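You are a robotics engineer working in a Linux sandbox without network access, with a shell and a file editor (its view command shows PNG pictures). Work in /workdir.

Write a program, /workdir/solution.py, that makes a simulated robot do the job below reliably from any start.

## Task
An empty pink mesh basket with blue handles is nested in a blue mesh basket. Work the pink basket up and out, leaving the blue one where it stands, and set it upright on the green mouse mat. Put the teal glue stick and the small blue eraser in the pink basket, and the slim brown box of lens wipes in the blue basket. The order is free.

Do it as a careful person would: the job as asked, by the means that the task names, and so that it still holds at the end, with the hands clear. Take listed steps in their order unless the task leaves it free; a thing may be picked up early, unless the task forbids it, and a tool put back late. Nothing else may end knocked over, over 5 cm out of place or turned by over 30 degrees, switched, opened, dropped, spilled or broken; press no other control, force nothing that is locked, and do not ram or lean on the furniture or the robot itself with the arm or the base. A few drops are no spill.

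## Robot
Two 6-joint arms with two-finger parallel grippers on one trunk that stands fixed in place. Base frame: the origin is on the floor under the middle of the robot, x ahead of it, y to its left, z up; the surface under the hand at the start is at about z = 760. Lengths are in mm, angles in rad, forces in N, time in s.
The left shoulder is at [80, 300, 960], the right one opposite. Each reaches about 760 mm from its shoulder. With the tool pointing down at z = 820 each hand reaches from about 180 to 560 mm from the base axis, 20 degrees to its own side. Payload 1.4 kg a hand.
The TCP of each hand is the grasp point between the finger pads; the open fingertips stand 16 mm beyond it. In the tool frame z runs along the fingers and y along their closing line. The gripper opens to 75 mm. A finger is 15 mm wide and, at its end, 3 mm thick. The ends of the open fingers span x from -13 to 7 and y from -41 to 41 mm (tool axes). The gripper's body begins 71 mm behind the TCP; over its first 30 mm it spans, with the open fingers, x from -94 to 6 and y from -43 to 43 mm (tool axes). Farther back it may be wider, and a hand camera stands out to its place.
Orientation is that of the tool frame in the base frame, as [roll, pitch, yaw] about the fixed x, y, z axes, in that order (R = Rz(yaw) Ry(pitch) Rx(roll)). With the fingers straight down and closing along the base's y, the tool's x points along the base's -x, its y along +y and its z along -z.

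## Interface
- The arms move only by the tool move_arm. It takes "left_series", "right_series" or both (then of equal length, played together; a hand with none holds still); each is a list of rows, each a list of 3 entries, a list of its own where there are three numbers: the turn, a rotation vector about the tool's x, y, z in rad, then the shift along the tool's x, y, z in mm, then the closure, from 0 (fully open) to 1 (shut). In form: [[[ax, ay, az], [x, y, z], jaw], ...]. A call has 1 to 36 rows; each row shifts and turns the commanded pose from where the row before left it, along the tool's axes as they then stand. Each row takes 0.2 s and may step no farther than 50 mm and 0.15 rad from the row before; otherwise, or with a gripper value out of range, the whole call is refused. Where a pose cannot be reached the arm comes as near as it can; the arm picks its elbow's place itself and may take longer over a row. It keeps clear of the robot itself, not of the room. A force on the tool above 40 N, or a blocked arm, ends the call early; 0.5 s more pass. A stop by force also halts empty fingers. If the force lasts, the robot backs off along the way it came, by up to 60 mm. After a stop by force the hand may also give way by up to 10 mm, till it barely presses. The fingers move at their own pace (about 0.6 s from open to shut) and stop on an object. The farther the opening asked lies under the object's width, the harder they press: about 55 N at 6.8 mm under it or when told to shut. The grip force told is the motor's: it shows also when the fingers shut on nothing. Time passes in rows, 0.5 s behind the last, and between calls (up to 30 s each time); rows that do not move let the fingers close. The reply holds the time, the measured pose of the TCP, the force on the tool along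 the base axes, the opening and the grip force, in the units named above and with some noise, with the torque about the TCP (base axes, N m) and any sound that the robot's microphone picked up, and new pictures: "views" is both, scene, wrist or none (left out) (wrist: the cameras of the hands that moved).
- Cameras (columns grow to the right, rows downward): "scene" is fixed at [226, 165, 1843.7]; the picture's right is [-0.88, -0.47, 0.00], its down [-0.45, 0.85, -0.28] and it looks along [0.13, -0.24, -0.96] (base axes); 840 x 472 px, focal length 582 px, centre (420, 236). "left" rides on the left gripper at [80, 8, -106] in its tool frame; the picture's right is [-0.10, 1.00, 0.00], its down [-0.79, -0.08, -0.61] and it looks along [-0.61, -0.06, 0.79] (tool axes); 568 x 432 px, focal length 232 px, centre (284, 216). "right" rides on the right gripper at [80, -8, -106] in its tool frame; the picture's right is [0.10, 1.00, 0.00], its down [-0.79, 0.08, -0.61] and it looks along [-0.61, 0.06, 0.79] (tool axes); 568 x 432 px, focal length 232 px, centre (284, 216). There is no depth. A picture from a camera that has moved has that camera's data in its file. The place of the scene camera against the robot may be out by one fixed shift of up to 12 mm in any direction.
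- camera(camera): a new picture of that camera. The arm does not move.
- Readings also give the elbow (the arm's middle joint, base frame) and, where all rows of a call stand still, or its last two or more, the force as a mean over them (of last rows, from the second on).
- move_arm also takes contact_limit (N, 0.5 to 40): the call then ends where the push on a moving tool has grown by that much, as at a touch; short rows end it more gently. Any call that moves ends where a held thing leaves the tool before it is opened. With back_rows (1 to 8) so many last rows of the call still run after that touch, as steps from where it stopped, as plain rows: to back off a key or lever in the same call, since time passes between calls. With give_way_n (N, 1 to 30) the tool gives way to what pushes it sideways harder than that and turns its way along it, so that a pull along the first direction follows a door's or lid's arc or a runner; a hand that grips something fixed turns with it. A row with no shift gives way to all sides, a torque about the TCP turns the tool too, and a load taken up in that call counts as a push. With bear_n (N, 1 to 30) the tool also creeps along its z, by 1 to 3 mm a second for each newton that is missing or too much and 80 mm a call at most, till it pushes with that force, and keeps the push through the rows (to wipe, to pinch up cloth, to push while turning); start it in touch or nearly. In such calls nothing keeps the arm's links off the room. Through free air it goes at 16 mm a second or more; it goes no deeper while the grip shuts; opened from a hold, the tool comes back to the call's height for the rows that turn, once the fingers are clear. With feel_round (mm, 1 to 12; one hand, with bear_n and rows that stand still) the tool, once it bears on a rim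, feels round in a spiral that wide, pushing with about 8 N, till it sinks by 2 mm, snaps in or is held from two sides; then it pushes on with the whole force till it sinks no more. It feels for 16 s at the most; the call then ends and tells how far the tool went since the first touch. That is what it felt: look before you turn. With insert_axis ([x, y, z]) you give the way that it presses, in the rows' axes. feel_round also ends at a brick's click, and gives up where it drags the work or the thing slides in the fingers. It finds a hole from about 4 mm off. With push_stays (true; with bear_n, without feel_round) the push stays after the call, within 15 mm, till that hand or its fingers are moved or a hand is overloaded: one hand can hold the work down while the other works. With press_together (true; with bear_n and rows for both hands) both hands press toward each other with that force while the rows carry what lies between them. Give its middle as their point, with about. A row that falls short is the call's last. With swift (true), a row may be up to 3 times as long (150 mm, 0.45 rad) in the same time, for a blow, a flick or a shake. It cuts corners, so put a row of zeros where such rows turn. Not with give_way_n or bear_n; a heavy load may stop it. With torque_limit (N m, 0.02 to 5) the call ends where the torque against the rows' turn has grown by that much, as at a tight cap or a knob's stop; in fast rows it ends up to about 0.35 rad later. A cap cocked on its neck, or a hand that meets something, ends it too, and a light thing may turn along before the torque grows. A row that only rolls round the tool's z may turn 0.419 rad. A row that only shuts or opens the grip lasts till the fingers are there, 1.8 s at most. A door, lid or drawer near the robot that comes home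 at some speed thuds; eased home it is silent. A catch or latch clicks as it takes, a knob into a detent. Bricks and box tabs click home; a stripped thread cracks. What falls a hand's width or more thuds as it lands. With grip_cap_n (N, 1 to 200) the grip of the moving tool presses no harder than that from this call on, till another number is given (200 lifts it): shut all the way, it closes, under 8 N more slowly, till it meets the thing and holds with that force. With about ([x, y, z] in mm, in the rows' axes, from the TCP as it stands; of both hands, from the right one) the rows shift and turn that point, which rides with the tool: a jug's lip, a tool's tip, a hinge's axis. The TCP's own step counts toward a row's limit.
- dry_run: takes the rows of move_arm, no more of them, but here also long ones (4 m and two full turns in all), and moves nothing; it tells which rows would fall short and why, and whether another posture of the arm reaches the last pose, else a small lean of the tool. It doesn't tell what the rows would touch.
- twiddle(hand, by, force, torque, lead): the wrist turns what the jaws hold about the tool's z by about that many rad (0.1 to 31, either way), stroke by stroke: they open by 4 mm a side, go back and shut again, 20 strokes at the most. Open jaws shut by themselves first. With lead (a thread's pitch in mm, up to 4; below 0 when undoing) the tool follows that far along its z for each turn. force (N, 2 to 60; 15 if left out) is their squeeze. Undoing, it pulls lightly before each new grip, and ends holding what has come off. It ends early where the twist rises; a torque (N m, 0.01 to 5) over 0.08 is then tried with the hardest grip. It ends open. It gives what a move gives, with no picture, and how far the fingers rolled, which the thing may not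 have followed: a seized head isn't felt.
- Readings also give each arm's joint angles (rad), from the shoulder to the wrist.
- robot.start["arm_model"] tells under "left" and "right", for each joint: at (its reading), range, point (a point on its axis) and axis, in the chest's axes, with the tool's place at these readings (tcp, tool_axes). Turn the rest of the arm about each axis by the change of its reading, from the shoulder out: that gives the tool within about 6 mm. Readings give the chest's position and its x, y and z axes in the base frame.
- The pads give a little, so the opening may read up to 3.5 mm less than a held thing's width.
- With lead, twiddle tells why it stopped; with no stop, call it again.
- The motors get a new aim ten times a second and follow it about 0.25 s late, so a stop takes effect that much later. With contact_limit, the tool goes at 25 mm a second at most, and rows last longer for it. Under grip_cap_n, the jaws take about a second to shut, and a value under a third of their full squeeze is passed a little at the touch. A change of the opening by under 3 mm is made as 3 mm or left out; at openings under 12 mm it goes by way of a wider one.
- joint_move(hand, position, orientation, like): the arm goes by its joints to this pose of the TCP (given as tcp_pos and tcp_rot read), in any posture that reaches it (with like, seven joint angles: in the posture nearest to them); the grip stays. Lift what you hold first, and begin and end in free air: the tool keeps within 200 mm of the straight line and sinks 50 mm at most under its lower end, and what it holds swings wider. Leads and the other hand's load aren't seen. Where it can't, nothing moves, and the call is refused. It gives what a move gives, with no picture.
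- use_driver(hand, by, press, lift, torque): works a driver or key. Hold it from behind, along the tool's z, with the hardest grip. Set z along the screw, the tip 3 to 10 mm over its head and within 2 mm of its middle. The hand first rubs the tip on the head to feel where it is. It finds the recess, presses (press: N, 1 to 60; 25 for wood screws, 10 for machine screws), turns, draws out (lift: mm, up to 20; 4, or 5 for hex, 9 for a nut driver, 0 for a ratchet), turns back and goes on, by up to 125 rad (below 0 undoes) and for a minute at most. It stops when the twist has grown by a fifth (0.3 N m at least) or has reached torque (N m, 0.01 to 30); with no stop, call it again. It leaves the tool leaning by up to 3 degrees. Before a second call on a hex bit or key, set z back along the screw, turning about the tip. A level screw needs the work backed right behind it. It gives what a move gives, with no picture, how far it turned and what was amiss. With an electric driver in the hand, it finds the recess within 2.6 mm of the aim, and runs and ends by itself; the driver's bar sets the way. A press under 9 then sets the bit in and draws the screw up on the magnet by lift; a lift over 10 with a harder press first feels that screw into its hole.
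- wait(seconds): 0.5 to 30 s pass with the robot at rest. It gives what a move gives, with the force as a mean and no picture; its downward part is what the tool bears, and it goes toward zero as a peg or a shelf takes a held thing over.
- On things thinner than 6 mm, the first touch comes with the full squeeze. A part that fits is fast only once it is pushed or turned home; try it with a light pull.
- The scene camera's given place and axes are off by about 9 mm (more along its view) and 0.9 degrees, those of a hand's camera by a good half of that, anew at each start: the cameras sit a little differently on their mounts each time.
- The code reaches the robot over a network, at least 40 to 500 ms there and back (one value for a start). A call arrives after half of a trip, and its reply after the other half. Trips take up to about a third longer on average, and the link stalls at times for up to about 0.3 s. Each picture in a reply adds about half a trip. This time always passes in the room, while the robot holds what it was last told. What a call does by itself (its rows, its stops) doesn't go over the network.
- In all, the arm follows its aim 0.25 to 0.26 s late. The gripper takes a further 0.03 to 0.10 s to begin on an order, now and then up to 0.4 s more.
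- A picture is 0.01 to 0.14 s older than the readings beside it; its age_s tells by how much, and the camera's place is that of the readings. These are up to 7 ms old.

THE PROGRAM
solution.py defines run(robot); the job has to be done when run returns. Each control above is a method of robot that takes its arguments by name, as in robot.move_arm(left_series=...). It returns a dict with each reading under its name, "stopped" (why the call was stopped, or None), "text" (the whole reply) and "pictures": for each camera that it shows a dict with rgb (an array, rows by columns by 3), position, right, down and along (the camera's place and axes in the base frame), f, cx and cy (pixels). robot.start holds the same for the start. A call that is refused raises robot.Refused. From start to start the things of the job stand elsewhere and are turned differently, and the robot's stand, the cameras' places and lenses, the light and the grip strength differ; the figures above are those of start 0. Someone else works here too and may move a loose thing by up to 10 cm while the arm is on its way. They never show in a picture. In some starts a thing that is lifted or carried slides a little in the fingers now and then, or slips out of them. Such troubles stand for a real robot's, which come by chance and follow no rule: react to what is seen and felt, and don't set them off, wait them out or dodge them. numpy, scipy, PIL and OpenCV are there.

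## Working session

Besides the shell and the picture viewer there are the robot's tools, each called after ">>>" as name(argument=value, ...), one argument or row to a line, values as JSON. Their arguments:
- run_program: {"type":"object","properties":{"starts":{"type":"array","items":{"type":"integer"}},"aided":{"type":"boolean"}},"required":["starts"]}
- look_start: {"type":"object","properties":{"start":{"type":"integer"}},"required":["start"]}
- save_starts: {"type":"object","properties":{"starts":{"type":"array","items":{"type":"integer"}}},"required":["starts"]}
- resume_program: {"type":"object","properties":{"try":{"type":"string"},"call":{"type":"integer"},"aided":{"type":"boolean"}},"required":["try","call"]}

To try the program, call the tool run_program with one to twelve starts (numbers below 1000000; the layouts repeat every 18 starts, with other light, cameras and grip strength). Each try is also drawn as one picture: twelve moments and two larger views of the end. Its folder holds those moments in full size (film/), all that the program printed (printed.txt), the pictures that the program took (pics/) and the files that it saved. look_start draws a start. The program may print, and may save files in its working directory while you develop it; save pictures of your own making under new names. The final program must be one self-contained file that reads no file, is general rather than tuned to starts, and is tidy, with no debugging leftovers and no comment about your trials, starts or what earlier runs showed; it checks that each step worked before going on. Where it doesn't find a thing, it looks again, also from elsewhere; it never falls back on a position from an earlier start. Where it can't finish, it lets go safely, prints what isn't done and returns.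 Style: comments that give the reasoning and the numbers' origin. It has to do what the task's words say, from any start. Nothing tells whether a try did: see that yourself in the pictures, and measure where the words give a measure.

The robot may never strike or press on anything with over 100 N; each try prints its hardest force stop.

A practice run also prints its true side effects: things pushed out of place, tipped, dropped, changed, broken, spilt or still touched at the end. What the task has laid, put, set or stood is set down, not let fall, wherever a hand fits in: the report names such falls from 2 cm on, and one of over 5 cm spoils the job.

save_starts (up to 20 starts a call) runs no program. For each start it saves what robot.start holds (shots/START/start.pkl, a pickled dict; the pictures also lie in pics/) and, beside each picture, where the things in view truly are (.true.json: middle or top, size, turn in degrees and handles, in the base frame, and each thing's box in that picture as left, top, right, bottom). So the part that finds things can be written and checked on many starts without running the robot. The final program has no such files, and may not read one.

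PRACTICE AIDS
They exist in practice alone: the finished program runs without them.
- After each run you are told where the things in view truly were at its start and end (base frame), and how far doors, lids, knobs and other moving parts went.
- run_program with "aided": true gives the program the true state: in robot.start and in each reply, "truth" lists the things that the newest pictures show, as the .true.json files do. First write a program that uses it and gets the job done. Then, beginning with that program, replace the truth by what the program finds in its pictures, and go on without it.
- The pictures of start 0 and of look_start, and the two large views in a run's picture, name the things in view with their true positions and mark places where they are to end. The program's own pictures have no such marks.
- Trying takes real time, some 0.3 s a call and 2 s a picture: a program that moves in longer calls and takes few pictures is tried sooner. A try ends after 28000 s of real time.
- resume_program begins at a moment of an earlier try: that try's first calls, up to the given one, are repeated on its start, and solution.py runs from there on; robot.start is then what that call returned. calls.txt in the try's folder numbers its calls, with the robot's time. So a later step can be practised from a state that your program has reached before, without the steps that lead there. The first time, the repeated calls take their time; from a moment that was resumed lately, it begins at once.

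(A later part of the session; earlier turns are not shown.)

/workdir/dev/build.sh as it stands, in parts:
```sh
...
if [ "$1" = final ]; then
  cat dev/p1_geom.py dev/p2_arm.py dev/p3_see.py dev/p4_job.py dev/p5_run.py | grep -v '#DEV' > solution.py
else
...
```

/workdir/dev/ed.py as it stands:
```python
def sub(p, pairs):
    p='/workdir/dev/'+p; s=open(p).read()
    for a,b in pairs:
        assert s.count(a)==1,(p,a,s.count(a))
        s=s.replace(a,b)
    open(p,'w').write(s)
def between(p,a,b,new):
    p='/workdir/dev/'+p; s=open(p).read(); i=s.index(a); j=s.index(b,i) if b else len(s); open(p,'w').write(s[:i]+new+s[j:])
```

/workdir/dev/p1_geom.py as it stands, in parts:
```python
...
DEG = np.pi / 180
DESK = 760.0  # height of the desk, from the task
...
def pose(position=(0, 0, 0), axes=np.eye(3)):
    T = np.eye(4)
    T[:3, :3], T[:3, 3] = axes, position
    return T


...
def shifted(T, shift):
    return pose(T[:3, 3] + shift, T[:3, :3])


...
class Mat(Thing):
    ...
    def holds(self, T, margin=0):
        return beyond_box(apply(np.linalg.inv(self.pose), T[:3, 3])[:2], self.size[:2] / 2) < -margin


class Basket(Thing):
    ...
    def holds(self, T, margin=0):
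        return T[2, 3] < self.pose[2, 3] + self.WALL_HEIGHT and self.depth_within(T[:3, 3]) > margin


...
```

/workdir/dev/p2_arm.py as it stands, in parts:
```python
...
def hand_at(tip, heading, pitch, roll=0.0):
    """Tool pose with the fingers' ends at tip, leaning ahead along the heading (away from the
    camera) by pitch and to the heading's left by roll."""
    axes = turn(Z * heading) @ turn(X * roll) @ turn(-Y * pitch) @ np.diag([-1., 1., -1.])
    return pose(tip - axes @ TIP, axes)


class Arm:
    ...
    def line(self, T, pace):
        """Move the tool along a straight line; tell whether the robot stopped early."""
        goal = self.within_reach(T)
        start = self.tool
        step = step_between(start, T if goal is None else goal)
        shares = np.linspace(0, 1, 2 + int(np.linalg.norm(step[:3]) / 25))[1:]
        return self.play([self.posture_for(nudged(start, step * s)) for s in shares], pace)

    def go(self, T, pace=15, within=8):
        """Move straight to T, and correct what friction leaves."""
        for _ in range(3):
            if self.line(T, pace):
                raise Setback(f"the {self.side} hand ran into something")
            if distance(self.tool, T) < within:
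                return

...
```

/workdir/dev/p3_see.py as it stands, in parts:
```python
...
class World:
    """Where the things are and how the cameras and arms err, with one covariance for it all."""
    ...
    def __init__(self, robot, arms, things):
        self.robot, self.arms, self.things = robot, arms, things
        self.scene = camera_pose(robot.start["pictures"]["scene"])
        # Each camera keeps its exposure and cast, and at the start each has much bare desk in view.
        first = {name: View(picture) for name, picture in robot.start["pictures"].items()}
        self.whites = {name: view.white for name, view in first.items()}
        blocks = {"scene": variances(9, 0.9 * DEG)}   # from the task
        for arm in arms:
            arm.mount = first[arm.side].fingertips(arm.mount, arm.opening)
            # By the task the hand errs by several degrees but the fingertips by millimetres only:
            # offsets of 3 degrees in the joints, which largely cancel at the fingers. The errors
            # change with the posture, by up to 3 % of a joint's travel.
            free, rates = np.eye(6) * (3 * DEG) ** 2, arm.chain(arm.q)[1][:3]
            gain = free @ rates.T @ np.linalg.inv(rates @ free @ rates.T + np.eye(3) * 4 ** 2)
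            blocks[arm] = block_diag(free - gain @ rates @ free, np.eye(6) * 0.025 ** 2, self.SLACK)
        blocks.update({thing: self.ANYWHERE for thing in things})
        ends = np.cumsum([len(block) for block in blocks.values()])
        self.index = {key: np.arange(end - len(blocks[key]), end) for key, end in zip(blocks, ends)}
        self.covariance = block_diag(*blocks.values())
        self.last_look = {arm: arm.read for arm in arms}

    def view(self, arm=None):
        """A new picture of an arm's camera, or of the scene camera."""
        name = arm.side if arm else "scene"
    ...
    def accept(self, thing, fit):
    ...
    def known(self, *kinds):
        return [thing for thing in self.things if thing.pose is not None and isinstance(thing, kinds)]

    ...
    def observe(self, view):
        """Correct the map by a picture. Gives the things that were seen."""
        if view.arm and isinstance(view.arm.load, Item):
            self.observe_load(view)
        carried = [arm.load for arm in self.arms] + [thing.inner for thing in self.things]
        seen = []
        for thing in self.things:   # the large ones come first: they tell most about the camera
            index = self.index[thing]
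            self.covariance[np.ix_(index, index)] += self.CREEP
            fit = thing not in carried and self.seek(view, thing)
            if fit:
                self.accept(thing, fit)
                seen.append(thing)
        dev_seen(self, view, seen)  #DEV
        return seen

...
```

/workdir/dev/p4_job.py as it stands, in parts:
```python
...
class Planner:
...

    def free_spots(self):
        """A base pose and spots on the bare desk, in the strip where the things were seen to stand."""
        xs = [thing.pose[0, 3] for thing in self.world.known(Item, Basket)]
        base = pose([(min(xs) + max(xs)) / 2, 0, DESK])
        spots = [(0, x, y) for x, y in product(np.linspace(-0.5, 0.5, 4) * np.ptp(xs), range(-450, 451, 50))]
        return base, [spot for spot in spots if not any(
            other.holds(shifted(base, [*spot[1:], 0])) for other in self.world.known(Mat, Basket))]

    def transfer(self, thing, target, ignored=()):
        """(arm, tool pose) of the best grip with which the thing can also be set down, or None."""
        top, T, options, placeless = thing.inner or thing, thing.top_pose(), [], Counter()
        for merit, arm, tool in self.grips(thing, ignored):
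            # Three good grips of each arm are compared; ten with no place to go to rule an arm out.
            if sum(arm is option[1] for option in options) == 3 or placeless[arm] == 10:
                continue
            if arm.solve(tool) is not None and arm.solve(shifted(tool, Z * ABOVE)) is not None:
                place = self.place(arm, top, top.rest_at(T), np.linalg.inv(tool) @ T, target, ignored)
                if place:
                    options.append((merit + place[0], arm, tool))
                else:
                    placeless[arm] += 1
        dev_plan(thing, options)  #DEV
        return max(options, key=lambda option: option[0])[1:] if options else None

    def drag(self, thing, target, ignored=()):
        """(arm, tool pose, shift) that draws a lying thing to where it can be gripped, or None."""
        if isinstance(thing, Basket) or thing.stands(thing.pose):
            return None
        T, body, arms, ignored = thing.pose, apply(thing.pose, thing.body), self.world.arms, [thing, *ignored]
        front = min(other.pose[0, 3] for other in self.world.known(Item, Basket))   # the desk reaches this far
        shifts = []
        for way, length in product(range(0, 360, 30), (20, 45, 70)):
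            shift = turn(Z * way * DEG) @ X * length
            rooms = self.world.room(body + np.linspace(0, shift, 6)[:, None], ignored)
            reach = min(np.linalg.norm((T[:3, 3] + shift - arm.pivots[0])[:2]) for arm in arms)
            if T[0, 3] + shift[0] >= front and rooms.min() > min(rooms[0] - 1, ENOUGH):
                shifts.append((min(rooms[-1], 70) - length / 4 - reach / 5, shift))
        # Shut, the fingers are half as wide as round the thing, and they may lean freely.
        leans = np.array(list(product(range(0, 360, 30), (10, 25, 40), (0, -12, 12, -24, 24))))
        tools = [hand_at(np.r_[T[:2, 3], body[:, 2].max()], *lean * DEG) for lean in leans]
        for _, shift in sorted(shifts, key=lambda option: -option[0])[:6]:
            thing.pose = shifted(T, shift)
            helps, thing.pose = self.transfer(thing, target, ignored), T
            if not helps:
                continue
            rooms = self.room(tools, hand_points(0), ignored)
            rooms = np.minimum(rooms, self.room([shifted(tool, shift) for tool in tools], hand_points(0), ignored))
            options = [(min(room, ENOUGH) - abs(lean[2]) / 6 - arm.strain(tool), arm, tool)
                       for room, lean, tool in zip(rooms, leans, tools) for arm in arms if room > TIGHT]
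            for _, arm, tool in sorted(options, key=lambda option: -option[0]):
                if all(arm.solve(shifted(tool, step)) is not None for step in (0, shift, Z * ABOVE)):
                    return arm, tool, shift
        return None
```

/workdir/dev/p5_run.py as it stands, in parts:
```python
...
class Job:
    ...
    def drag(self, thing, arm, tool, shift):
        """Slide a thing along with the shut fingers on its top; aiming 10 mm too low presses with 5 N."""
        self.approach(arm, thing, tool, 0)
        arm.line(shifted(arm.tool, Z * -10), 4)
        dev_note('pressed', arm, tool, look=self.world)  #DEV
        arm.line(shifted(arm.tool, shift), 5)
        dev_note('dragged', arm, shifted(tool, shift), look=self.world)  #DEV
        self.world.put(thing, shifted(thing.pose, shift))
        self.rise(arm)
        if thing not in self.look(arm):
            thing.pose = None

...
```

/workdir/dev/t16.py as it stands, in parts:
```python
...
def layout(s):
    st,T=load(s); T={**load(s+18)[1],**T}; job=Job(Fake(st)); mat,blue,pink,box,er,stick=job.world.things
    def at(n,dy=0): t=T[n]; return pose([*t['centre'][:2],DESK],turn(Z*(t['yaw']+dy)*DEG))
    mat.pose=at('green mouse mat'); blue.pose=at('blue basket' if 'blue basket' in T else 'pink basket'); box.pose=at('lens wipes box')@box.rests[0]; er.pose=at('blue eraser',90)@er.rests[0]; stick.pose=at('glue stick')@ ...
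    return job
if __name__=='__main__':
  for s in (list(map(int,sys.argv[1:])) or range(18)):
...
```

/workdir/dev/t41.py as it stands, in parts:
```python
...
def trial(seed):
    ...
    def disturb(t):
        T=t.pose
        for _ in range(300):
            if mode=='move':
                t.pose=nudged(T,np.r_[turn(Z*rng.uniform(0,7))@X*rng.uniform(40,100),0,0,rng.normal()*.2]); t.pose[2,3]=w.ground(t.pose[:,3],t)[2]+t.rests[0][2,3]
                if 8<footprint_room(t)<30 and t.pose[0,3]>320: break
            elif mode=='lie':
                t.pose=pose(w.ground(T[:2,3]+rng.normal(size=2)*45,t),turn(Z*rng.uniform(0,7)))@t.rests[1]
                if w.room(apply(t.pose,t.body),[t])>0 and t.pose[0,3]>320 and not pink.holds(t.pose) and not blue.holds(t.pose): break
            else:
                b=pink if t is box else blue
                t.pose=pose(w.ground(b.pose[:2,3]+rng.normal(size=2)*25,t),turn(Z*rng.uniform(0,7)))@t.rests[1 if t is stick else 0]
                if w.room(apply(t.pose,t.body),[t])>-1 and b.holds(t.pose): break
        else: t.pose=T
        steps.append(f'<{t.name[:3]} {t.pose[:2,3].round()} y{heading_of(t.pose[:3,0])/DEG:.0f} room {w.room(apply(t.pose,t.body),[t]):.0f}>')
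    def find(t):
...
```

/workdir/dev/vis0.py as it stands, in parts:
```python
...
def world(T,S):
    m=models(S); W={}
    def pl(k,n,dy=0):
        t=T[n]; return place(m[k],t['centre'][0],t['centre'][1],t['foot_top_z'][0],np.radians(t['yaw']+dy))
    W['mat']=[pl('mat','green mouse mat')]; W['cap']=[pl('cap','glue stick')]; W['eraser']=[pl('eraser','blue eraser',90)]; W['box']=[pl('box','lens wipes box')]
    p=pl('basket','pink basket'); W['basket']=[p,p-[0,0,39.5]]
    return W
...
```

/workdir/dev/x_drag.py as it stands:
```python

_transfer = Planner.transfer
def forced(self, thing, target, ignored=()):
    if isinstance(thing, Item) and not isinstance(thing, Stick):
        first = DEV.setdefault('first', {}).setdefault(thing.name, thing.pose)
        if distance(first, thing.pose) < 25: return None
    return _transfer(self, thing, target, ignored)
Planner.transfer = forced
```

>>> run_program(
  starts=[20,21],
  aided=true,
)

```text
start 20: the program ran to its end; ended at 236 s after 115 calls; force stops 0; side effects: none; picture: runs/013_start20/film.png
truly, at the start (base frame, mm): pink basket middle [440.0, 100.0, 839.0], turned -90.0 degrees; green mouse mat top [459.0, -187.0, 762.0], turned -88.0 degrees; glue stick middle [318.0, 12.0, 808.0], turned -137.0 degrees; pink basket top [440.0, 100.0, 803.0], turned -90.0 degrees; blue eraser middle [342.0, -81.0, 768.0], turned 155.0 degrees; lens wipes box middle [392.0, 379.0, 768.0], turned 164.0 degrees; blue basket top [440.0, 100.0, 763.0], turned -90.0 degrees; pink basket left handle middle [440.0, 161.0, 881.0], turned to -0.0 degrees (shut 0.0, open 100.0); blue basket left handle middle [440.0, 161.0, 842.0], turned to -0.0 degrees (shut 0.0, open 100.0); green mouse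 mat middle [490.0, -180.0, 761.0], turned -90.0 degrees; blue basket middle [440.0, 100.0, 799.0], turned -90.0 degrees; pink basket right handle middle [440.0, 39.0, 881.0], turned to -0.0 degrees (shut 0.0, open 100.0); blue basket right handle middle [440.0, 39.0, 842.0], turned to -0.0 degrees (shut 0.0, open 100.0); blue bow hair clip middle [624.0, 224.0, 767.0], turned -32.0 degrees; blue butterfly claw hair clip jaw middle [635.0, 372.0, 781.0], turned to -0.0 degrees (shut 0.0, open 52.0); black claw hair clip jaw middle [648.0, 294.0, 774.0], turned to -0.0 degrees (shut 0.0, open 52.0)
truly, at the end (base frame, mm): pink basket middle [467.0, -179.0, 802.0], turned -90.0 degrees; green mouse mat top [459.0, -187.0, 762.0], turned -88.0 degrees; glue stick middle [468.0, -152.0, 814.0], turned -148.0 degrees; pink basket top [467.0, -179.0, 765.0], turned -90.0 degrees; blue eraser middle [470.0, -203.0, 773.0], turned -180.0 degrees; lens wipes box middle [392.0, 379.0, 768.0], turned 164.0 degrees; blue basket top [440.0, 95.0, 763.0], turned -91.0 degrees
truly, parts that move: pink basket left handle turns from 0 (shut) to 100 (open) degrees: -0 at the start, -0 to -0 on the way, -0 at the end; blue basket left handle turns from 0 (shut) to 100 (open) degrees: -0 at the start, -0 to -0 on the way, -0 at the end; pink basket right handle turns from 0 (shut) to 100 (open) degrees: -0 at the start, -0 to -0 on the way, -0 at the end; blue basket right handle turns from 0 (shut) to 100 (open) degrees: -0 at the start, -0 to -0 on the way, -0 at the end; blue butterfly claw hair clip jaw turns from 0 (shut) to 52 (open) degrees: -0 at the start, -0 to -0 on the way, -0 at the end; black claw hair clip jaw turns from 0 (shut) to 52 (open) degrees: -0 at the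 start, -0 to -0 on the way, -0 at the end; cream spotted bow hair clip jaw turns from 0 (shut) to 24 (open) degrees: -0 at the start, -0 to -0 on the way, -0 at the end; silver bow hair clip jaw turns from 0 (shut) to 24 (open) degrees: -0 at the start, -0 to -0 on the way, -0 at the end
Setback: the eraser had to be drawn into the open.
Setback: the eraser had to be drawn into the open.
Setback: no grip was found for the box of lens wipes.
Setback: no grip was found for the box of lens wipes.
Setback: no grip was found for the box of lens wipes.
Setback: no grip was found for the box of lens wipes.
Setback: no grip was found for the box of lens wipes.
Setback: no grip was found for the box of lens wipes.
Not done: the box of lens wipes is not known to be on or in the blue basket.

start 21: the program ran to its end; ended at 206 s after 98 calls; force stops 0; side effects: none; picture: runs/013_start21/film.png
truly, at the start (base frame, mm): pink basket middle [490.0, 100.0, 839.0], turned -90.0 degrees; green mouse mat top [509.0, -187.0, 762.0], turned -88.0 degrees; glue stick middle [386.0, -27.0, 808.0], turned 15.0 degrees; pink basket top [490.0, 100.0, 803.0], turned -90.0 degrees; blue eraser middle [407.0, -192.0, 768.0], turned -81.0 degrees; lens wipes box middle [463.0, 418.0, 768.0], turned -163.0 degrees; blue basket top [490.0, 100.0, 763.0], turned -90.0 degrees; pink basket left handle middle [490.0, 161.0, 881.0], turned to -0.0 degrees (shut 0.0, open 100.0); blue basket left handle middle [490.0, 161.0, 842.0], turned to -0.0 degrees (shut 0.0, open 100.0); green mouse mat middle [540.0, -180.0, 761.0], turned -90.0 degrees; blue basket middle [490.0, 100.0, 799.0], turned -90.0 degrees; pink basket right handle middle [490.0, 39.0, 881.0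], turned to -0.0 degrees (shut 0.0, open 100.0); blue basket right handle middle [490.0, 39.0, 842.0], turned to -0.0 degrees (shut 0.0, open 100.0); blue bow hair clip middle [674.0, 224.0, 767.0], turned -32.0 degrees; blue butterfly claw hair clip jaw middle [685.0, 372.0, 781.0], turned to -0.0 degrees (shut 0.0, open 52.0); blue butterfly claw hair clip middle [685.0, 372.0, 767.0], turned -115.0 degrees
truly, at the end (base frame, mm): pink basket middle [526.0, -180.0, 802.0], turned -90.0 degrees; green mouse mat top [509.0, -187.0, 762.0], turned -88.0 degrees; glue stick middle [518.0, -153.0, 814.0], turned 22.0 degrees; blue eraser middle [529.0, -194.0, 773.0], turned -90.0 degrees; lens wipes box middle [463.0, 418.0, 768.0], turned -163.0 degrees; blue basket top [489.0, 97.0, 763.0], turned -90.0 degrees
truly, parts that move: pink basket left handle turns from 0 (shut) to 100 (open) degrees: -0 at the start, -0 to -0 on the way, -0 at the end; blue basket left handle turns from 0 (shut) to 100 (open) degrees: -0 at the start, -0 to -0 on the way, -0 at the end; pink basket right handle turns from 0 (shut) to 100 (open) degrees: -0 at the start, -0 to -0 on the way, -0 at the end; blue basket right handle turns from 0 (shut) to 100 (open) degrees: -0 at the start, -0 to -0 on the way, -0 at the end; blue butterfly claw hair clip jaw turns from 0 (shut) to 52 (open) degrees: -0 at the start, -0 to -0 on the way, -0 at the end; black claw hair clip jaw turns from 0 (shut) to 52 (open) degrees: -0 at the start, -0 to -0 on the way, -0 at the end; pink plush hair clip jaw turns from 0 (shut) to 24 (open) degrees: -0 at the start, -0 to -0 on the way, -0 at the end; silver bow hair clip jaw turns from 0 (shut) to 24 (open) degrees: -0 at the start, -0 to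 -0 on the way, -0 at the end
Setback: the eraser had to be drawn into the open.
Setback: no grip was found for the box of lens wipes.
Setback: no grip was found for the box of lens wipes.
Setback: no grip was found for the box of lens wipes.
Setback: no grip was found for the box of lens wipes.
Setback: no grip was found for the box of lens wipes.
Setback: no grip was found for the box of lens wipes.
Not done: the box of lens wipes is not known to be on or in the blue basket.
```

```bash
cd /workdir && for s in 20 21; do sed -n '/DRAG/,/SETBACK/p' runs/013_start$s/dev.txt | cut -c1-230 | sed 's/pink bask[^;]*; glue[^;]*;//; s/; lens.*//'; done
```

```text
  DRAG right [343 -87 788] h30 p40 r-0 [-22.5 -39.    0. ]
  [78s #32] r 26r  tool [ 298.7 -114.5  901.4] open 40.0 F [3.4, 1.4, 1.7]  
  [81s #33] r 3r  tool [ 298.1 -114.1  901.3] open 0.0 F [2.8, 2.3, 1.3]  
  V10 right: gree q0.93/0.5 e[12 0 -1]0d; pink q0.75/1.0 e[13 -1 0]1d; eras q0.91/1.0 e[12 -2 0]0d; glue q0.94/1.0 e[11 -1 0] 
  [84s #35] r 10r  tool [342.5 -87.1 831.2] open 0.0 F [-3.9, -1.5, 1.3]  
  V11 right: eras q0.89/1.0 e[12 -2 0]1d 
  descend: want [345 -88 788] h31 p40 r-0 off [-4.2  0.4 42.4] [-0.6  0.5  0.1]
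  [86s #37] r 6r  tool [345.6 -88.5 810.7] open 0.0 F [-1.8, 1.5, 2.4]  
  [88s #38] r 7r  tool [345.7 -87.5 792.7] open 0.0 F [-2.6, -1.5, 9.0]  
  [90s #39] r 4r  tool [346.2 -86.7 792.2] open 0.0 F [-6.5, -5.6, 12.7]  
  [91s #40] r 1r  tool [346.9 -87.  792.4] open 0.0 F [-5.4, -3.5, 6.8]  
  at grip: want [345 -88 788] h31 p40 r-0 off [1.5 1.  4.1] [ 0.3 -0.5  0.2]
  X12  blue eras [343 -80 768] y155 t0
  [92s #42] r 5r  tool [347.6 -86.9 791.6] open 0.0 F [-9.7, -5.9, 16.1]  
  pressed: want [343 -87 788] h30 p40 r-0 off [4.6 0.1 3.4] [ 0.8 -1.3  1.3]
  X13  blue eras [344 -79 767] y155 t0
  [96s #44] r 12r  tool [ 336.3 -114.6  792.3] open 0.0 F [2.4, 3.7, -0.1]  
  dragged: want [ 321 -126  788] h30 p40 r-0 off [15.8 11.3  4.1] [ 2.8 -3.4  1.5]
  X14  blue eras [ 334 -101  768] y155 t0
  [100s #46] r 16r  tool [ 329.2 -122.3  885.8] open 0.0 F [-0.6, 0.1, -2.4]  
  [101s #47] r 3r  tool [ 336.5 -114.4  898.5] open 0.0 F [3.6, 1.0, 0.9]  
  V15 right: gree q0.99/0.3 e[12 -2 -1]1d; pink q0.81/0.7 e[12 -1 0]1d; eras q0.95/0.7 e[11 -3 0]-0d; glue q0.13/1.0 NO 
SETBACK the eraser had to be drawn into the open
  DRAG right [ 335 -111  788] h30 p40 r-0 [-10.  -17.3   0. ]
  [110s #49] r 6r  tool [ 287.9 -138.3  900.4] open 0.0 F [-0.9, -0.1, -0.2]  
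  [111s #50] r 3r  tool [ 287.5 -138.2  900.3] open 0.0 F [2.2, 1.4, -0.5]  
  V16 right: gree q0.98/0.7 e[12 -1 -1]1d; pink q0.79/1.0 e[13 -1 0]1d; eras q0.88/1.0 e[12 -3 0]0d 
  [114s #52] r 10r  tool [ 335.3 -111.7  829. ] open 0.0 F [-3.8, -1.1, 1.5]  
  V17 right: eras q0.89/1.0 e[12 -3 0]0d 
  descend: want [ 336 -110  788] h30 p40 r-0 off [-1.7 -1.6 41.1] [-0.7  0.5 -0.3]
  [116s #54] r 6r  tool [ 336.9 -109.7  810.5] open 0.0 F [0.8, 0.4, 2.1]  
  [118s #55] r 7r  tool [ 336.6 -110.   792.5] open 0.0 F [-2.7, -1.5, 8.0]  
  [120s #56] r 4r  tool [ 337.  -108.8  791.9] open 0.0 F [-5.6, -4.5, 12.5]  
  [121s #57] r 1r  tool [ 337.5 -108.9  792.1] open 0.0 F [-5.4, -4.1, 6.3]  
  at grip: want [ 336 -110  788] h30 p40 r-0 off [1.2 1.5 3.9] [ 0.1 -0.7  0.1]
  X18  blue eras [ 335 -102  768] y155 t0
  [123s #59] r 5r  tool [ 338.9 -109.4  791.2] open 0.0 F [-7.9, -5.4, 19.2]  
  pressed: want [ 335 -111  788] h30 p40 r-0 off [3.9 1.3 3. ] [ 0.6 -1.7  0.6]
  X19  blue eras [ 336 -101  767] y155 t0
  [125s #61] r 7r  tool [ 337.3 -115.5  792.1] open 0.0 F [1.9, 2.8, 0.6]  
  dragged: want [ 325 -128  788] h30 p40 r-0 off [12.3 12.4  3.8] [ 2.4 -3.1  0.9]
  X20  blue eras [ 336 -102  768] y155 t0
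  [129s #63] r 16r  tool [ 330.4 -122.8  887.4] open 0.0 F [-0.2, 0.4, -3.1]  
  [130s #64] r 3r  tool [ 336.9 -115.2  898.3] open 0.0 F [-0.6, -0.3, -3.0]  
  V21 right: gree q0.99/0.3 e[12 -2 -1]1d; pink q0.82/0.8 e[12 -2 0]1d; eras q0.94/0.7 e[10 -3 0]1d; glue q0.94/1.0 e[10 -2 0] 
SETBACK the eraser had to be drawn into the open
  DRAG right [ 409 -200  788] h30 p40 r-0 [-22.5 -39.    0. ]
  [78s #34] r 26r  tool [ 364.3 -224.6  903.8] open 40.1 F [3.2, -0.2, 0.5]  
  [80s #35] r 3r  tool [ 363.9 -224.4  902.6] open 0.0 F [2.8, 0.7, 0.2]  
  V10 right: gree q0.99/0.7 e[ 8 -3 -1]-0d; pink q0.77/0.9 e[ 8 -3 0]-0d; eras q0.84/1.0 e[ 9 -2 0]-1d 
  [84s #37] r 10r  tool [ 406.8 -201.8  830.9] open 0.0 F [-2.9, -1.3, 0.8]  
  V11 right: eras q0.86/1.0 e[ 9 -2 0]-1d 
  descend: want [ 407 -199  788] h30 p40 r0 off [ 0.4 -3.8 43.7] [-0.5  1.  -0.6]
  [86s #39] r 6r  tool [ 405.7 -197.8  808.7] open 0.0 F [-2.1, -0.7, 2.8]  
  [88s #40] r 6r  tool [ 409.3 -198.9  790.8] open 0.0 F [-1.7, -0.5, 4.5]  
  [89s #41] r 2r  tool [ 409.1 -199.   790.4] open 0.0 F [-1.1, -0.8, 4.4]  
  [90s #42] r 1r  tool [ 409.  -198.7  790.6] open 0.0 F [-1.0, 0.0, 3.4]  
  at grip: want [ 407 -199  788] h30 p40 r0 off [1.7 0.1 2.3] [ 0.2 -0.7  0.2]
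  X12  blue eras [ 407 -192  768] y-81 t0
  [92s #44] r 4r  tool [ 409.3 -198.1  789.4] open 0.0 F [-6.2, -2.7, 13.5]  
  pressed: want [ 409 -200  788] h30 p40 r-0 off [-0.1  2.2  1.1] [ 0.5 -1.   0.1]
  X13  blue eras [ 407 -192  768] y-81 t0
  [96s #46] r 12r  tool [ 397.7 -232.3  790.2] open 0.0 F [2.7, 1.7, -0.9]  
  dragged: want [ 387 -239  788] h30 p40 r-0 off [10.7  6.9  2. ] [ 1.3 -3.4  0.7]
  X14  blue eras [ 397 -221  768] y-82 t0
  [100s #48] r 16r  tool [ 391.5 -235.2  889.4] open 0.0 F [-0.2, 0.8, -3.2]  
  [102s #49] r 3r  tool [ 395.6 -232.5  896. ] open 0.0 F [3.1, 0.3, -1.8]  
  V15 right: gree q0.98/0.7 e[ 7 -3 -1]0d; pink q0.82/0.9 e[ 7 -3 0]-0d; eras q0.89/0.9 e[ 8 -3 0]0d 
SETBACK the eraser had to be drawn into the open
```

```bash
cd /workdir/dev && cat > e6.py <<'E'
from ed import sub, between
sub('p3_see.py', [("""        self.last_look = {arm: arm.read for arm in arms}
""", """        self.last_look = {arm: arm.read for arm in arms}
        # The x between which there is known to be desk: under the hands, and wherever a thing has stood.
        self.strip = np.array([arm.read[0, 3] for arm in arms])
"""), ("""                self.accept(thing, fit)
                seen.append(thing)
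""", """                self.accept(thing, fit)
                seen.append(thing)
        self.strip = np.percentile([*self.strip, *(thing.pose[0, 3] for thing in self.known(Basket, Item))], [0, 100])
""")])
sub('p4_job.py', [("""        front = min(other.pose[0, 3] for other in self.world.known(Item, Basket))   # the desk reaches this far
""", ""), ("T[0, 3] + shift[0] >= front and", "T[0, 3] + shift[0] >= self.world.strip[0] and"),
("min(rooms[-1], 70) - length / 4 - reach / 5", "min(rooms[-1], 60) - length / 8 - reach / 5"),
("[:6]:", "[:8]:"),
("""        tools = [hand_at(np.r_[T[:2, 3], body[:, 2].max()], *lean * DEG) for lean in leans]
""", """        tools = [hand_at(np.r_[T[:2, 3], body[:, 2].max() + 4], *lean * DEG) for lean in leans]   # on their corners
""")])
between('p4_job.py', '    def free_spots', '    def transfer', '''    def free_spots(self):
        """A base pose and spots on the bare desk."""
        spots = product(np.linspace(*self.world.strip, 4), range(-450, 451, 50))
        return pose(Z * DESK), [(0, x, y) for x, y in spots if not any(
            other.holds(pose([x, y, DESK])) for other in self.world.known(Mat, Basket))]

''')
sub('p5_run.py', [("aiming 10 mm too low presses with 5 N", "aiming 7 mm too low presses with about 5 N"), ("arm.line(shifted(arm.tool, Z * -10), 4)", "arm.line(shifted(arm.tool, Z * -7), 4)"),
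("        arm.line(shifted(arm.tool, shift), 5)\n", "        arm.go(shifted(arm.tool, shift), pace=5)\n")])
sub('t16.py', [("    return job\n", "    xs=[398]+[t.pose[0,3] for t in job.world.known(Basket,Item)]; job.world.strip=np.array([min(xs),max(xs)])\n    return job\n")])
sub('t41.py', [("        steps.append(f'<", "        w.strip=np.percentile([*w.strip,t.pose[0,3]],[0,100])\n        steps.append(f'<")])
E
python3 e6.py; cd /workdir; dev/build.sh extra dev/x_drag.py; cd dev;  export OMP_NUM_THREADS=1 OPENBLAS_NUM_THREADS=1; (timeout 560 python3 t41.py lie 0 36 > off/mc_a.txt 2>&1 &); python3 t41.py move 11 1; timeout 500 python3 t41.py in 0 54 > off/mc_b.txt 2>&1; sleep 5; cat off/mc_a.txt off/mc_b.txt | grep -v "OK pin <era[^>]*> era glu box [0-9]*s\|OK pin era glu <box[^>]*> box [0-9]*s\|OK pin era <glu[^>]*> glu box [0-9]*s" | cut -c1-260; cat off/mc_[ab].txt | wc -l
```

```text
1388 solution.py
11 11 OK pin <era [ 422. -198.] y-91 room 13> glu-aside DRAG[-39. -23.] h60 p40 r-12 era glu box 20s
0 0 OK pin era <glu [ 398. -320.] y16 room 23> glu-on box 28s
1 1 OK pin era <glu [472. -67.] y58 room 52> glu-on box 35s
2 2 OK pin era <glu [327. -12.] y-33 room 65> glu-on box 42s
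3 3 OK pin era <glu [360. -47.] y174 room 83> glu-on box 41s
4 4 OK pin era <glu [ 370. -208.] y32 room 62> glu-on box 24s
5 5 FAIL pin era <glu [400. -94.] y-153 room 21> box {'gree': [490.0, -180.0], 'blue': [440.0, 100.0], 'pink': [466.0, -180.0], 'box ': [440.0, 100.0], 'eras': [466.0, -166.0], 'glue': [400.0, -94.0]} 165s
6 6 OK pin era <glu [421. -86.] y148 room 48> glu-on box 38s
7 7 OK pin era <glu [ 348. -136.] y-49 room 61> glu-on box 39s
0 0 OK pin <era [493.  -3.] y16 room 7> DRAG[ 0. 20.] h-90 p25 r-0 era glu box 5s
1 1 FAIL pin <era [549. 121.] y58 room 6> glu {'gree': [590.0, -180.0], 'blue': [540.0, 100.0], 'pink': [578.0, -180.0], 'box ': [499.0, 366.0], 'eras': [549.0, 121.0], 'glue': [578.0, -180.0]} 94s
2 2 FAIL pin <era [445.  87.] y-33 room 6> glu {'gree': [490.0, -180.0], 'blue': [440.0, 100.0], 'pink': [466.0, -180.0], 'box ': [392.0, 379.0], 'eras': [445.0, 87.0], 'glue': [466.0, -180.0]} 91s
3 3 FAIL pin <era [483.  83.] y-64 room 10> glu {'gree': [540.0, -180.0], 'blue': [490.0, 100.0], 'pink': [516.0, -180.0], 'box ': [463.0, 418.0], 'eras': [483.0, 83.0], 'glue': [516.0, -180.0]} 90s
5 5 FAIL pin <era [451. 128.] y154 room -0> glu {'gree': [490.0, -180.0], 'blue': [440.0, 100.0], 'pink': [466.0, -180.0], 'box ': [478.0, 297.0], 'eras': [451.0, 128.0], 'glue': [466.0, -180.0]} 91s
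6 6 FAIL pin <era [487.  75.] y132 room 6> glu {'gree': [540.0, -230.0], 'blue': [490.0, 50.0], 'pink': [516.0, -230.0], 'box ': [365.0, 132.0], 'eras': [487.0, 75.0], 'glue': [516.0, -230.0]} 112s
15
```

>>> run_program(
  starts=[22,23],
  aided=true,
)

```text
start 22: the program ran to its end; ended at 289 s after 135 calls; force stops 0; side effects: none; picture: runs/014_start22/film.png
truly, at the start (base frame, mm): pink basket middle [490.0, 0.0, 839.0], turned -90.0 degrees; green mouse mat top [509.0, -287.0, 762.0], turned -88.0 degrees; glue stick middle [399.0, -200.0, 808.0], turned 43.0 degrees; pink basket top [490.0, 0.0, 803.0], turned -90.0 degrees; blue eraser middle [364.0, -362.0, 768.0], turned 120.0 degrees; lens wipes box middle [519.0, 207.0, 768.0], turned 16.0 degrees; blue basket top [490.0, 0.0, 763.0], turned -90.0 degrees; green mouse mat middle [540.0, -280.0, 761.0], turned -90.0 degrees; pink basket right handle middle [490.0, -61.0, 881.0], turned to -0.0 degrees (shut 0.0, open 100.0); blue basket right handle middle [490.0, -61.0, 842.0], turned to -0.0 degrees (shut 0.0, open 100.0); pink basket left handle middle [490.0, 61.0, 881.0], turned to -0.0 degrees (shut 0.0, open 100.0); blue basket left handle middle [490.0, 61.0, 842.0], turned to -0.0 degrees (shut 0.0, open 100.0); blue butterfly claw hair clip jaw middle [685.0, 272.0, 781.0], turned to -0.0 degrees (shut 0.0, open 52.0); blue butterfly claw hair clip middle [685.0, 272.0, 767.0], turned -115.0 degrees; blue basket middle [490.0, 0.0, 799.0], turned -90.0 degrees; black claw hair clip jaw middle [698.0, 194.0, 774.0], turned to -0.0 degrees (shut 0.0, open 52.0)
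truly, at the end (base frame, mm): pink basket middle [517.0, -277.0, 802.0], turned -90.0 degrees; glue stick middle [499.0, -247.0, 814.0], turned 37.0 degrees; pink basket top [517.0, -277.0, 765.0], turned -90.0 degrees; blue eraser middle [521.0, -292.0, 773.0], turned 89.0 degrees; lens wipes box middle [489.0, -2.0, 771.0], turned -90.0 degrees; blue basket top [489.0, -3.0, 763.0], turned -90.0 degrees; pink basket right handle middle [516.0, -338.0, 844.0], turned to -0.0 degrees (shut 0.0, open 100.0)
truly, parts that move: pink basket right handle turns from 0 (shut) to 100 (open) degrees: -0 at the start, -0 to -0 on the way, -0 at the end; blue basket right handle turns from 0 (shut) to 100 (open) degrees: -0 at the start, -0 to -0 on the way, -0 at the end; pink basket left handle turns from 0 (shut) to 100 (open) degrees: -0 at the start, -0 to -0 on the way, -0 at the end; blue basket left handle turns from 0 (shut) to 100 (open) degrees: -0 at the start, -0 to -0 on the way, -0 at the end; blue butterfly claw hair clip jaw turns from 0 (shut) to 52 (open) degrees: -0 at the start, -0 to -0 on the way, -0 at the end; black claw hair clip jaw turns from 0 (shut) to 52 (open) degrees: -0 at the start, -0 to -0 on the way, -0 at the end; pink plush hair clip jaw turns from 0 (shut) to 24 (open) degrees: -0 at the start, -0 to -0 on the way, -0 at the end; silver bow hair clip jaw turns from 0 (shut) to 24 (open) degrees: -0 at the start, -0 to -0 on the way, -0 at the end
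Setback: the eraser had to be drawn into the open.
Setback: the box of lens wipes had to be drawn into the open.

start 23: the program ran to its end; ended at 312 s after 150 calls; force stops 0; side effects: none; picture: runs/014_start23/film.png
truly, at the start (base frame, mm): pink basket middle [440.0, 100.0, 839.0], turned -90.0 degrees; green mouse mat top [459.0, -187.0, 762.0], turned -88.0 degrees; glue stick middle [436.0, -34.0, 808.0], turned -145.0 degrees; pink basket top [440.0, 100.0, 803.0], turned -90.0 degrees; blue eraser middle [328.0, -127.0, 768.0], turned -45.0 degrees; lens wipes box middle [478.0, 297.0, 768.0], turned -131.0 degrees; blue basket top [440.0, 100.0, 763.0], turned -90.0 degrees; pink basket left handle middle [440.0, 161.0, 881.0], turned to -0.0 degrees (shut 0.0, open 100.0); blue basket left handle middle [440.0, 161.0, 842.0], turned to -0.0 degrees (shut 0.0, open 100.0); green mouse mat middle [490.0, -180.0, 761.0], turned -90.0 degrees; blue basket middle [440.0, 100.0, 799.0], turned -90.0 degrees; pink basket right handle middle [440.0, 39.0, 881.0], turned to -0.0 degrees (shut 0.0, open 100.0); blue basket right handle middle [440.0, 39.0, 842.0], turned to -0.0 degrees (shut 0.0, open 100.0); blue bow hair clip middle [624.0, 224.0, 767.0], turned -32.0 degrees; blue butterfly claw hair clip jaw middle [635.0, 372.0, 781.0], turned to -0.0 degrees (shut 0.0, open 52.0); black claw hair clip jaw middle [648.0, 294.0, 774.0], turned to -0.0 degrees (shut 0.0, open 52.0)
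truly, at the end (base frame, mm): pink basket middle [468.0, -177.0, 802.0], turned -90.0 degrees; green mouse mat top [459.0, -187.0, 762.0], turned -88.0 degrees; glue stick middle [461.0, -157.0, 814.0], turned -139.0 degrees; pink basket top [468.0, -177.0, 765.0], turned -90.0 degrees; blue eraser middle [472.0, -201.0, 773.0], turned -91.0 degrees; lens wipes box middle [437.0, 99.0, 771.0], turned 89.0 degrees; blue basket top [437.0, 96.0, 763.0], turned -91.0 degrees
truly, parts that move: pink basket left handle turns from 0 (shut) to 100 (open) degrees: -0 at the start, -0 to -0 on the way, -0 at the end; blue basket left handle turns from 0 (shut) to 100 (open) degrees: -0 at the start, -0 to -0 on the way, -0 at the end; pink basket right handle turns from 0 (shut) to 100 (open) degrees: -0 at the start, -0 to -0 on the way, -0 at the end; blue basket right handle turns from 0 (shut) to 100 (open) degrees: -0 at the start, -0 to -0 on the way, -0 at the end; blue butterfly claw hair clip jaw turns from 0 (shut) to 52 (open) degrees: -0 at the start, -0 to -0 on the way, -0 at the end; black claw hair clip jaw turns from 0 (shut) to 52 (open) degrees: -0 at the start, -0 to -0 on the way, -0 at the end; cream spotted bow hair clip jaw turns from 0 (shut) to 24 (open) degrees: -0 at the start, -0 to -0 on the way, -0 at the end; silver bow hair clip jaw turns from 0 (shut) to 24 (open) degrees: -0 at the start, -0 to -0 on the way, -0 at the end
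Setback: the eraser had to be drawn into the open.
Setback: the eraser had to be drawn into the open.
Setback: the box of lens wipes had to be drawn into the open.
```

```bash
cd /workdir
for s in 22 23; do sed -n '/DRAG/,/SETBACK/p' runs/014_start$s/dev.txt | grep -v " V[0-9]\|descend" | cut -c1-260 | sed 's/pink bask[^;]*; glue[^;]*;//; s/; blue bask.*//'; done; cat dev/off/mc_[ab].txt | cut -c1-120; ps aux | grep t41 | head
```

```text
  DRAG right [ 354 -361  792] h0 p40 r0 [ 0. 45.  0.]
  [74s #32] r 26r  tool [ 301.5 -362.5  901.6] open 39.9 F [5.7, -1.3, 1.8]  
  [77s #33] r 3r  tool [ 300.9 -362.7  901.3] open 0.0 F [0.3, -0.3, 0.3]  
  [80s #35] r 11r  tool [ 354.4 -359.9  833.7] open 0.0 F [-3.1, 0.3, 0.5]  
  [82s #37] r 6r  tool [ 356.9 -362.6  814.9] open 0.0 F [2.4, -1.9, 1.4]  
  [85s #38] r 7r  tool [ 357.8 -362.1  792.7] open 0.0 F [0.8, -1.1, 3.2]  
  at grip: want [ 357 -362  792] h1 p40 r-0 off [1.  0.4 0.4] [ 0.  -0.2  0.1]
  X12  blue eras [ 364 -362  768] y120 t0; lens wipe [519 207 768] y16 t0
  [86s #40] r 3r  tool [ 358.7 -361.7  791. ] open 0.0 F [-6.8, 1.1, 10.3]  
  pressed: want [ 354 -361  792] h0 p40 r0 off [ 4.6 -0.9 -1.3] [-0.1 -1.   0.8]
  X13  blue eras [ 365 -362  768] y120 t0; lens wipe [519 207 768] y16 t0
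  [90s #42] r 12r  tool [ 365.2 -320.   792.4] open 0.0 F [2.1, -1.9, 0.4]  
  dragged: want [ 354 -316  792] h0 p40 r0 off [11.1 -4.1  0.2] [-1.3 -2.2  0.7]
  X14  blue eras [ 371 -328  768] y121 t0; lens wipe [519 207 768] y16 t0
  [94s #44] r 16r  tool [ 362.1 -318.   893.1] open 0.0 F [-0.1, 0.1, -3.8]  
SETBACK the eraser had to be drawn into the open
  DRAG left [509 215 793] h0 p40 r0 [-70.   0.   0.]
  [198s #93] r 24r  tool [ 198.7 -598.4  937.6] open 38.1 F [1.2, -2.3, -0.9]  
  [204s #94] l 26r  tool [450.6 213.1 900.9] open 74.9 F [2.0, -0.2, 0.0]  
  [206s #95] l 3r  tool [450.7 213.3 900.9] open 0.0 F [3.4, -1.7, 0.3]  
  [209s #97] l 9r  tool [511.8 211.3 836.1] open 0.0 F [-3.2, 1.3, 0.8]  
  [211s #99] l 6r  tool [512.  213.1 815.6] open 0.0 F [-0.3, 0.4, 2.4]  
  [213s #100] l 7r  tool [513.  212.2 795.5] open 0.0 F [-3.3, 0.1, 4.4]  
  [214s #101] l 1r  tool [513.1 212.2 795.7] open 0.0 F [-0.9, -0.1, 2.2]  
  at grip: want [512 213 793] h-1 p40 r-0 off [ 1.  -0.3  2.5] [-0.1 -0.4 -0.1]
  X32  blue eras [ 521 -292  773] y89 t0; lens wipe [519 207 768] y16 t0
  [216s #103] l 2r  tool [516.4 211.2 795.3] open 0.0 F [-2.0, -0.3, 4.2]  
  pressed: want [509 215 793] h0 p40 r0 off [ 7.8 -4.3  2. ] [-0.3 -1.2 -1.2]
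  X33  blue eras [ 521 -292  773] y89 t0; lens wipe [522 206 768] y16 t0
  [220s #105] l 18r  tool [448.8 211.9 795.8] open 0.0 F [4.3, 0.1, -1.6]  
  dragged: want [439 215 793] h0 p40 r0 off [10.2 -3.6  2.6] [-0.6 -1.6 -1.3]
  X34  blue eras [ 521 -292  773] y89 t0; lens wipe [487 208 768] y16 t0
  [225s #107] l 16r  tool [445.8 212.7 893.8] open 0.0 F [0.4, 0.9, -2.1]  
SETBACK the box of lens wipes had to be drawn into the open
  DRAG right [ 331 -130  792] h30 p40 r-0 [ -0. -45.   0.]
  [77s #31] r 26r  tool [ 285.5 -157.5  901.6] open 39.9 F [2.7, 1.8, 2.4]  
  [80s #32] r 3r  tool [ 286.6 -157.4  902.6] open 0.0 F [1.0, 1.5, 1.1]  
  [83s #34] r 10r  tool [ 324.7 -128.1  831. ] open 0.0 F [-1.3, -2.5, 1.2]  
  [85s #36] r 6r  tool [ 328.6 -128.5  816.7] open 0.0 F [-1.6, 0.0, 2.8]  
  [87s #37] r 7r  tool [ 327.9 -126.1  792.2] open 0.0 F [-0.1, -0.4, 5.0]  
  at grip: want [ 328 -127  792] h30 p40 r0 off [-0.3  1.4 -0.1] [0.2 0.  0.1]
  X12  blue eras [ 328 -127  768] y-45 t0; lens wipe [478 297 768] y-131 t0
  [88s #39] r 2r  tool [ 328.3 -125.7  790.6] open 0.0 F [-6.1, -5.1, 16.2]  
  pressed: want [ 331 -130  792] h30 p40 r-0 off [-2.9  4.1 -1.7] [ 0.5 -0.5 -0.1]
  X13  blue eras [ 329 -127  768] y-45 t0; lens wipe [478 297 768] y-131 t0
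  [92s #41] r 12r  tool [ 336.1 -166.5  792.5] open 0.0 F [2.3, 3.0, -0.7]  
  [93s #42] r 3r  tool [ 325.7 -175.   788.8] open 0.0 F [2.4, -1.5, 1.3]  
  dragged: want [ 331 -175  792] h30 p40 r-0 off [-5.6 -0.3 -3.5] [-0.5  0.1 -0.9]
  X14  blue eras [ 333 -144  768] y-46 t0; lens wipe [478 297 768] y-131 t0
  [97s #44] r 16r  tool [ 323.9 -174.6  896.4] open 0.0 F [0.9, -0.7, -2.0]  
SETBACK the eraser had to be drawn into the open
  DRAG right [ 332 -146  792] h30 p40 r-0 [ -0. -20.   0.]
  [107s #46] r 6r  tool [ 287.5 -171.8  902.3] open 0.0 F [3.2, 0.8, 0.1]  
  [109s #47] r 3r  tool [ 287.5 -171.8  902.2] open 0.0 F [1.5, -0.2, 0.4]  
  [112s #49] r 10r  tool [ 326.7 -148.9  833.2] open 0.0 F [-2.9, -2.2, 1.2]  
  [114s #51] r 6r  tool [ 330.8 -145.6  812.9] open 0.0 F [0.6, -0.5, 2.8]  
  [116s #52] r 6r  tool [ 330.9 -145.9  792.7] open 0.0 F [-2.9, 0.1, -0.2]  
  at grip: want [ 331 -146  792] h30 p40 r-0 off [0.1 0.1 0.5] [ 0.4 -0.2 -0.1]
  X18  blue eras [ 333 -144  768] y-46 t0; lens wipe [478 297 768] y-131 t0
  [118s #54] r 3r  tool [ 331.6 -145.6  791.1] open 0.0 F [-7.1, -3.6, 14.9]  
  pressed: want [ 332 -146  792] h30 p40 r-0 off [-0.1  0.8 -1.1] [ 0.7 -0.6 -0.6]
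  X19  blue eras [ 333 -144  768] y-46 t0; lens wipe [478 297 768] y-131 t0
  [120s #56] r 7r  tool [ 334.9 -157.5  792.8] open 0.0 F [1.4, 1.9, -0.2]  
  [121s #57] r 3r  tool [ 335.1 -166.4  792.7] open 0.0 F [2.6, 2.1, 0.2]  
  dragged: want [ 332 -166  792] h30 p40 r-0 off [ 3.5 -0.   0.5] [ 0.5 -1.7 -1. ]
  X20  blue eras [ 336 -154  768] y-47 t0; lens wipe [478 297 768] y-131 t0
  [125s #59] r 16r  tool [ 333.1 -171.7  891.1] open 0.0 F [2.3, 0.7, -1.5]  
  [126s #60] r 2r  tool [ 333.7 -164.   898.7] open 0.0 F [3.6, 0.8, 1.2]  
SETBACK the eraser had to be drawn into the open
  DRAG left [482 300 793] h0 p40 r0 [-70.   0.   0.]
  [227s #108] r 27r  tool [ 198.8 -598.9  936.7] open 38.4 F [0.8, -1.1, -0.2]  
  [232s #109] l 21r  tool [425.6 296.  902. ] open 75.0 F [5.6, 1.5, 1.0]  
  [234s #110] l 3r  tool [424.7 296.4 901.6] open 0.0 F [2.7, 0.3, -0.1]  
  [237s #112] l 9r  tool [482.2 304.9 835.9] open 0.0 F [-7.4, -0.9, 1.9]  
  [239s #114] l 6r  tool [482.8 303.1 815.8] open 0.0 F [2.9, 0.4, 1.0]  
  [241s #115] l 7r  tool [485.6 301.1 795.2] open 0.0 F [-0.2, 0.1, 2.9]  
  [242s #116] l 2r  tool [485.3 302.7 795. ] open 0.0 F [-1.4, -1.0, 3.5]  
  at grip: want [482 303 793] h1 p40 r0 off [ 2.8 -0.1  1.7] [-0.  -0.8  0.2]
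  X38  blue eras [ 472 -201  773] y-91 t0; lens wipe [479 297 768] y-131 t0
  [244s #118] l 3r  tool [488.6 302.7 794.5] open 0.0 F [-0.9, -0.3, 5.8]  
  pressed: want [482 300 793] h0 p40 r0 off [6.7 3.  1.3] [-0.1 -1.7  0.7]
  X39  blue eras [ 472 -201  773] y-91 t0; lens wipe [482 297 768] y-131 t0
  [248s #120] l 18r  tool [425.2 304.  796.1] open 0.0 F [4.7, 0.3, -1.8]  
  dragged: want [412 300 793] h0 p40 r0 off [13.3  4.3  2.8] [-0.2 -2.9  1. ]
  X40  blue eras [ 472 -201  773] y-91 t0; lens wipe [419 298 768] y-132 t0
  [252s #122] l 15r  tool [418.7 304.3 887.9] open 0.0 F [-0.6, 0.6, -2.8]  
  [254s #123] l 3r  tool [424.6 304.1 897. ] open 0.0 F [3.5, -0.9, 0.1]  
SETBACK the box of lens wipes had to be drawn into the open
0 0 OK pin era <glu [ 398. -320.] y16 room 23> glu-on box 28s
1 1 OK pin era <glu [472. -67.] y58 room 52> glu-on box 35s
2 2 OK pin era <glu [327. -12.] y-33 room 65> glu-on box 42s
3 3 OK pin era <glu [360. -47.] y174 room 83> glu-on box 41s
4 4 OK pin era <glu [ 370. -208.] y32 room 62> glu-on box 24s
5 5 FAIL pin era <glu [400. -94.] y-153 room 21> box {'gree': [490.0, -180.0], 'blue': [440.0, 100.0], 'pink': [466.0, -
6 6 OK pin era <glu [421. -86.] y148 room 48> glu-on box 38s
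7 7 OK pin era <glu [ 348. -136.] y-49 room 61> glu-on box 39s
0 0 OK pin <era [493.  -3.] y16 room 7> DRAG[ 0. 20.] h-90 p25 r-0 era glu box 5s
1 1 FAIL pin <era [549. 121.] y58 room 6> glu {'gree': [590.0, -180.0], 'blue': [540.0, 100.0], 'pink': [578.0, -180.0],
2 2 FAIL pin <era [445.  87.] y-33 room 6> glu {'gree': [490.0, -180.0], 'blue': [440.0, 100.0], 'pink': [466.0, -180.0]
3 3 FAIL pin <era [483.  83.] y-64 room 10> glu {'gree': [540.0, -180.0], 'blue': [490.0, 100.0], 'pink': [516.0, -180.0
4 4 OK pin <era [496.   6.] y-169 room 5> era glu box 8s
5 5 FAIL pin <era [451. 128.] y154 room -0> glu {'gree': [490.0, -180.0], 'blue': [440.0, 100.0], 'pink': [466.0, -180.0
6 6 FAIL pin <era [487.  75.] y132 room 6> glu {'gree': [540.0, -230.0], 'blue': [490.0, 50.0], 'pink': [516.0, -230.0],
agent     5496  0.0  0.0   4320  2652 ?        S    17:09   0:00 grep t41
```

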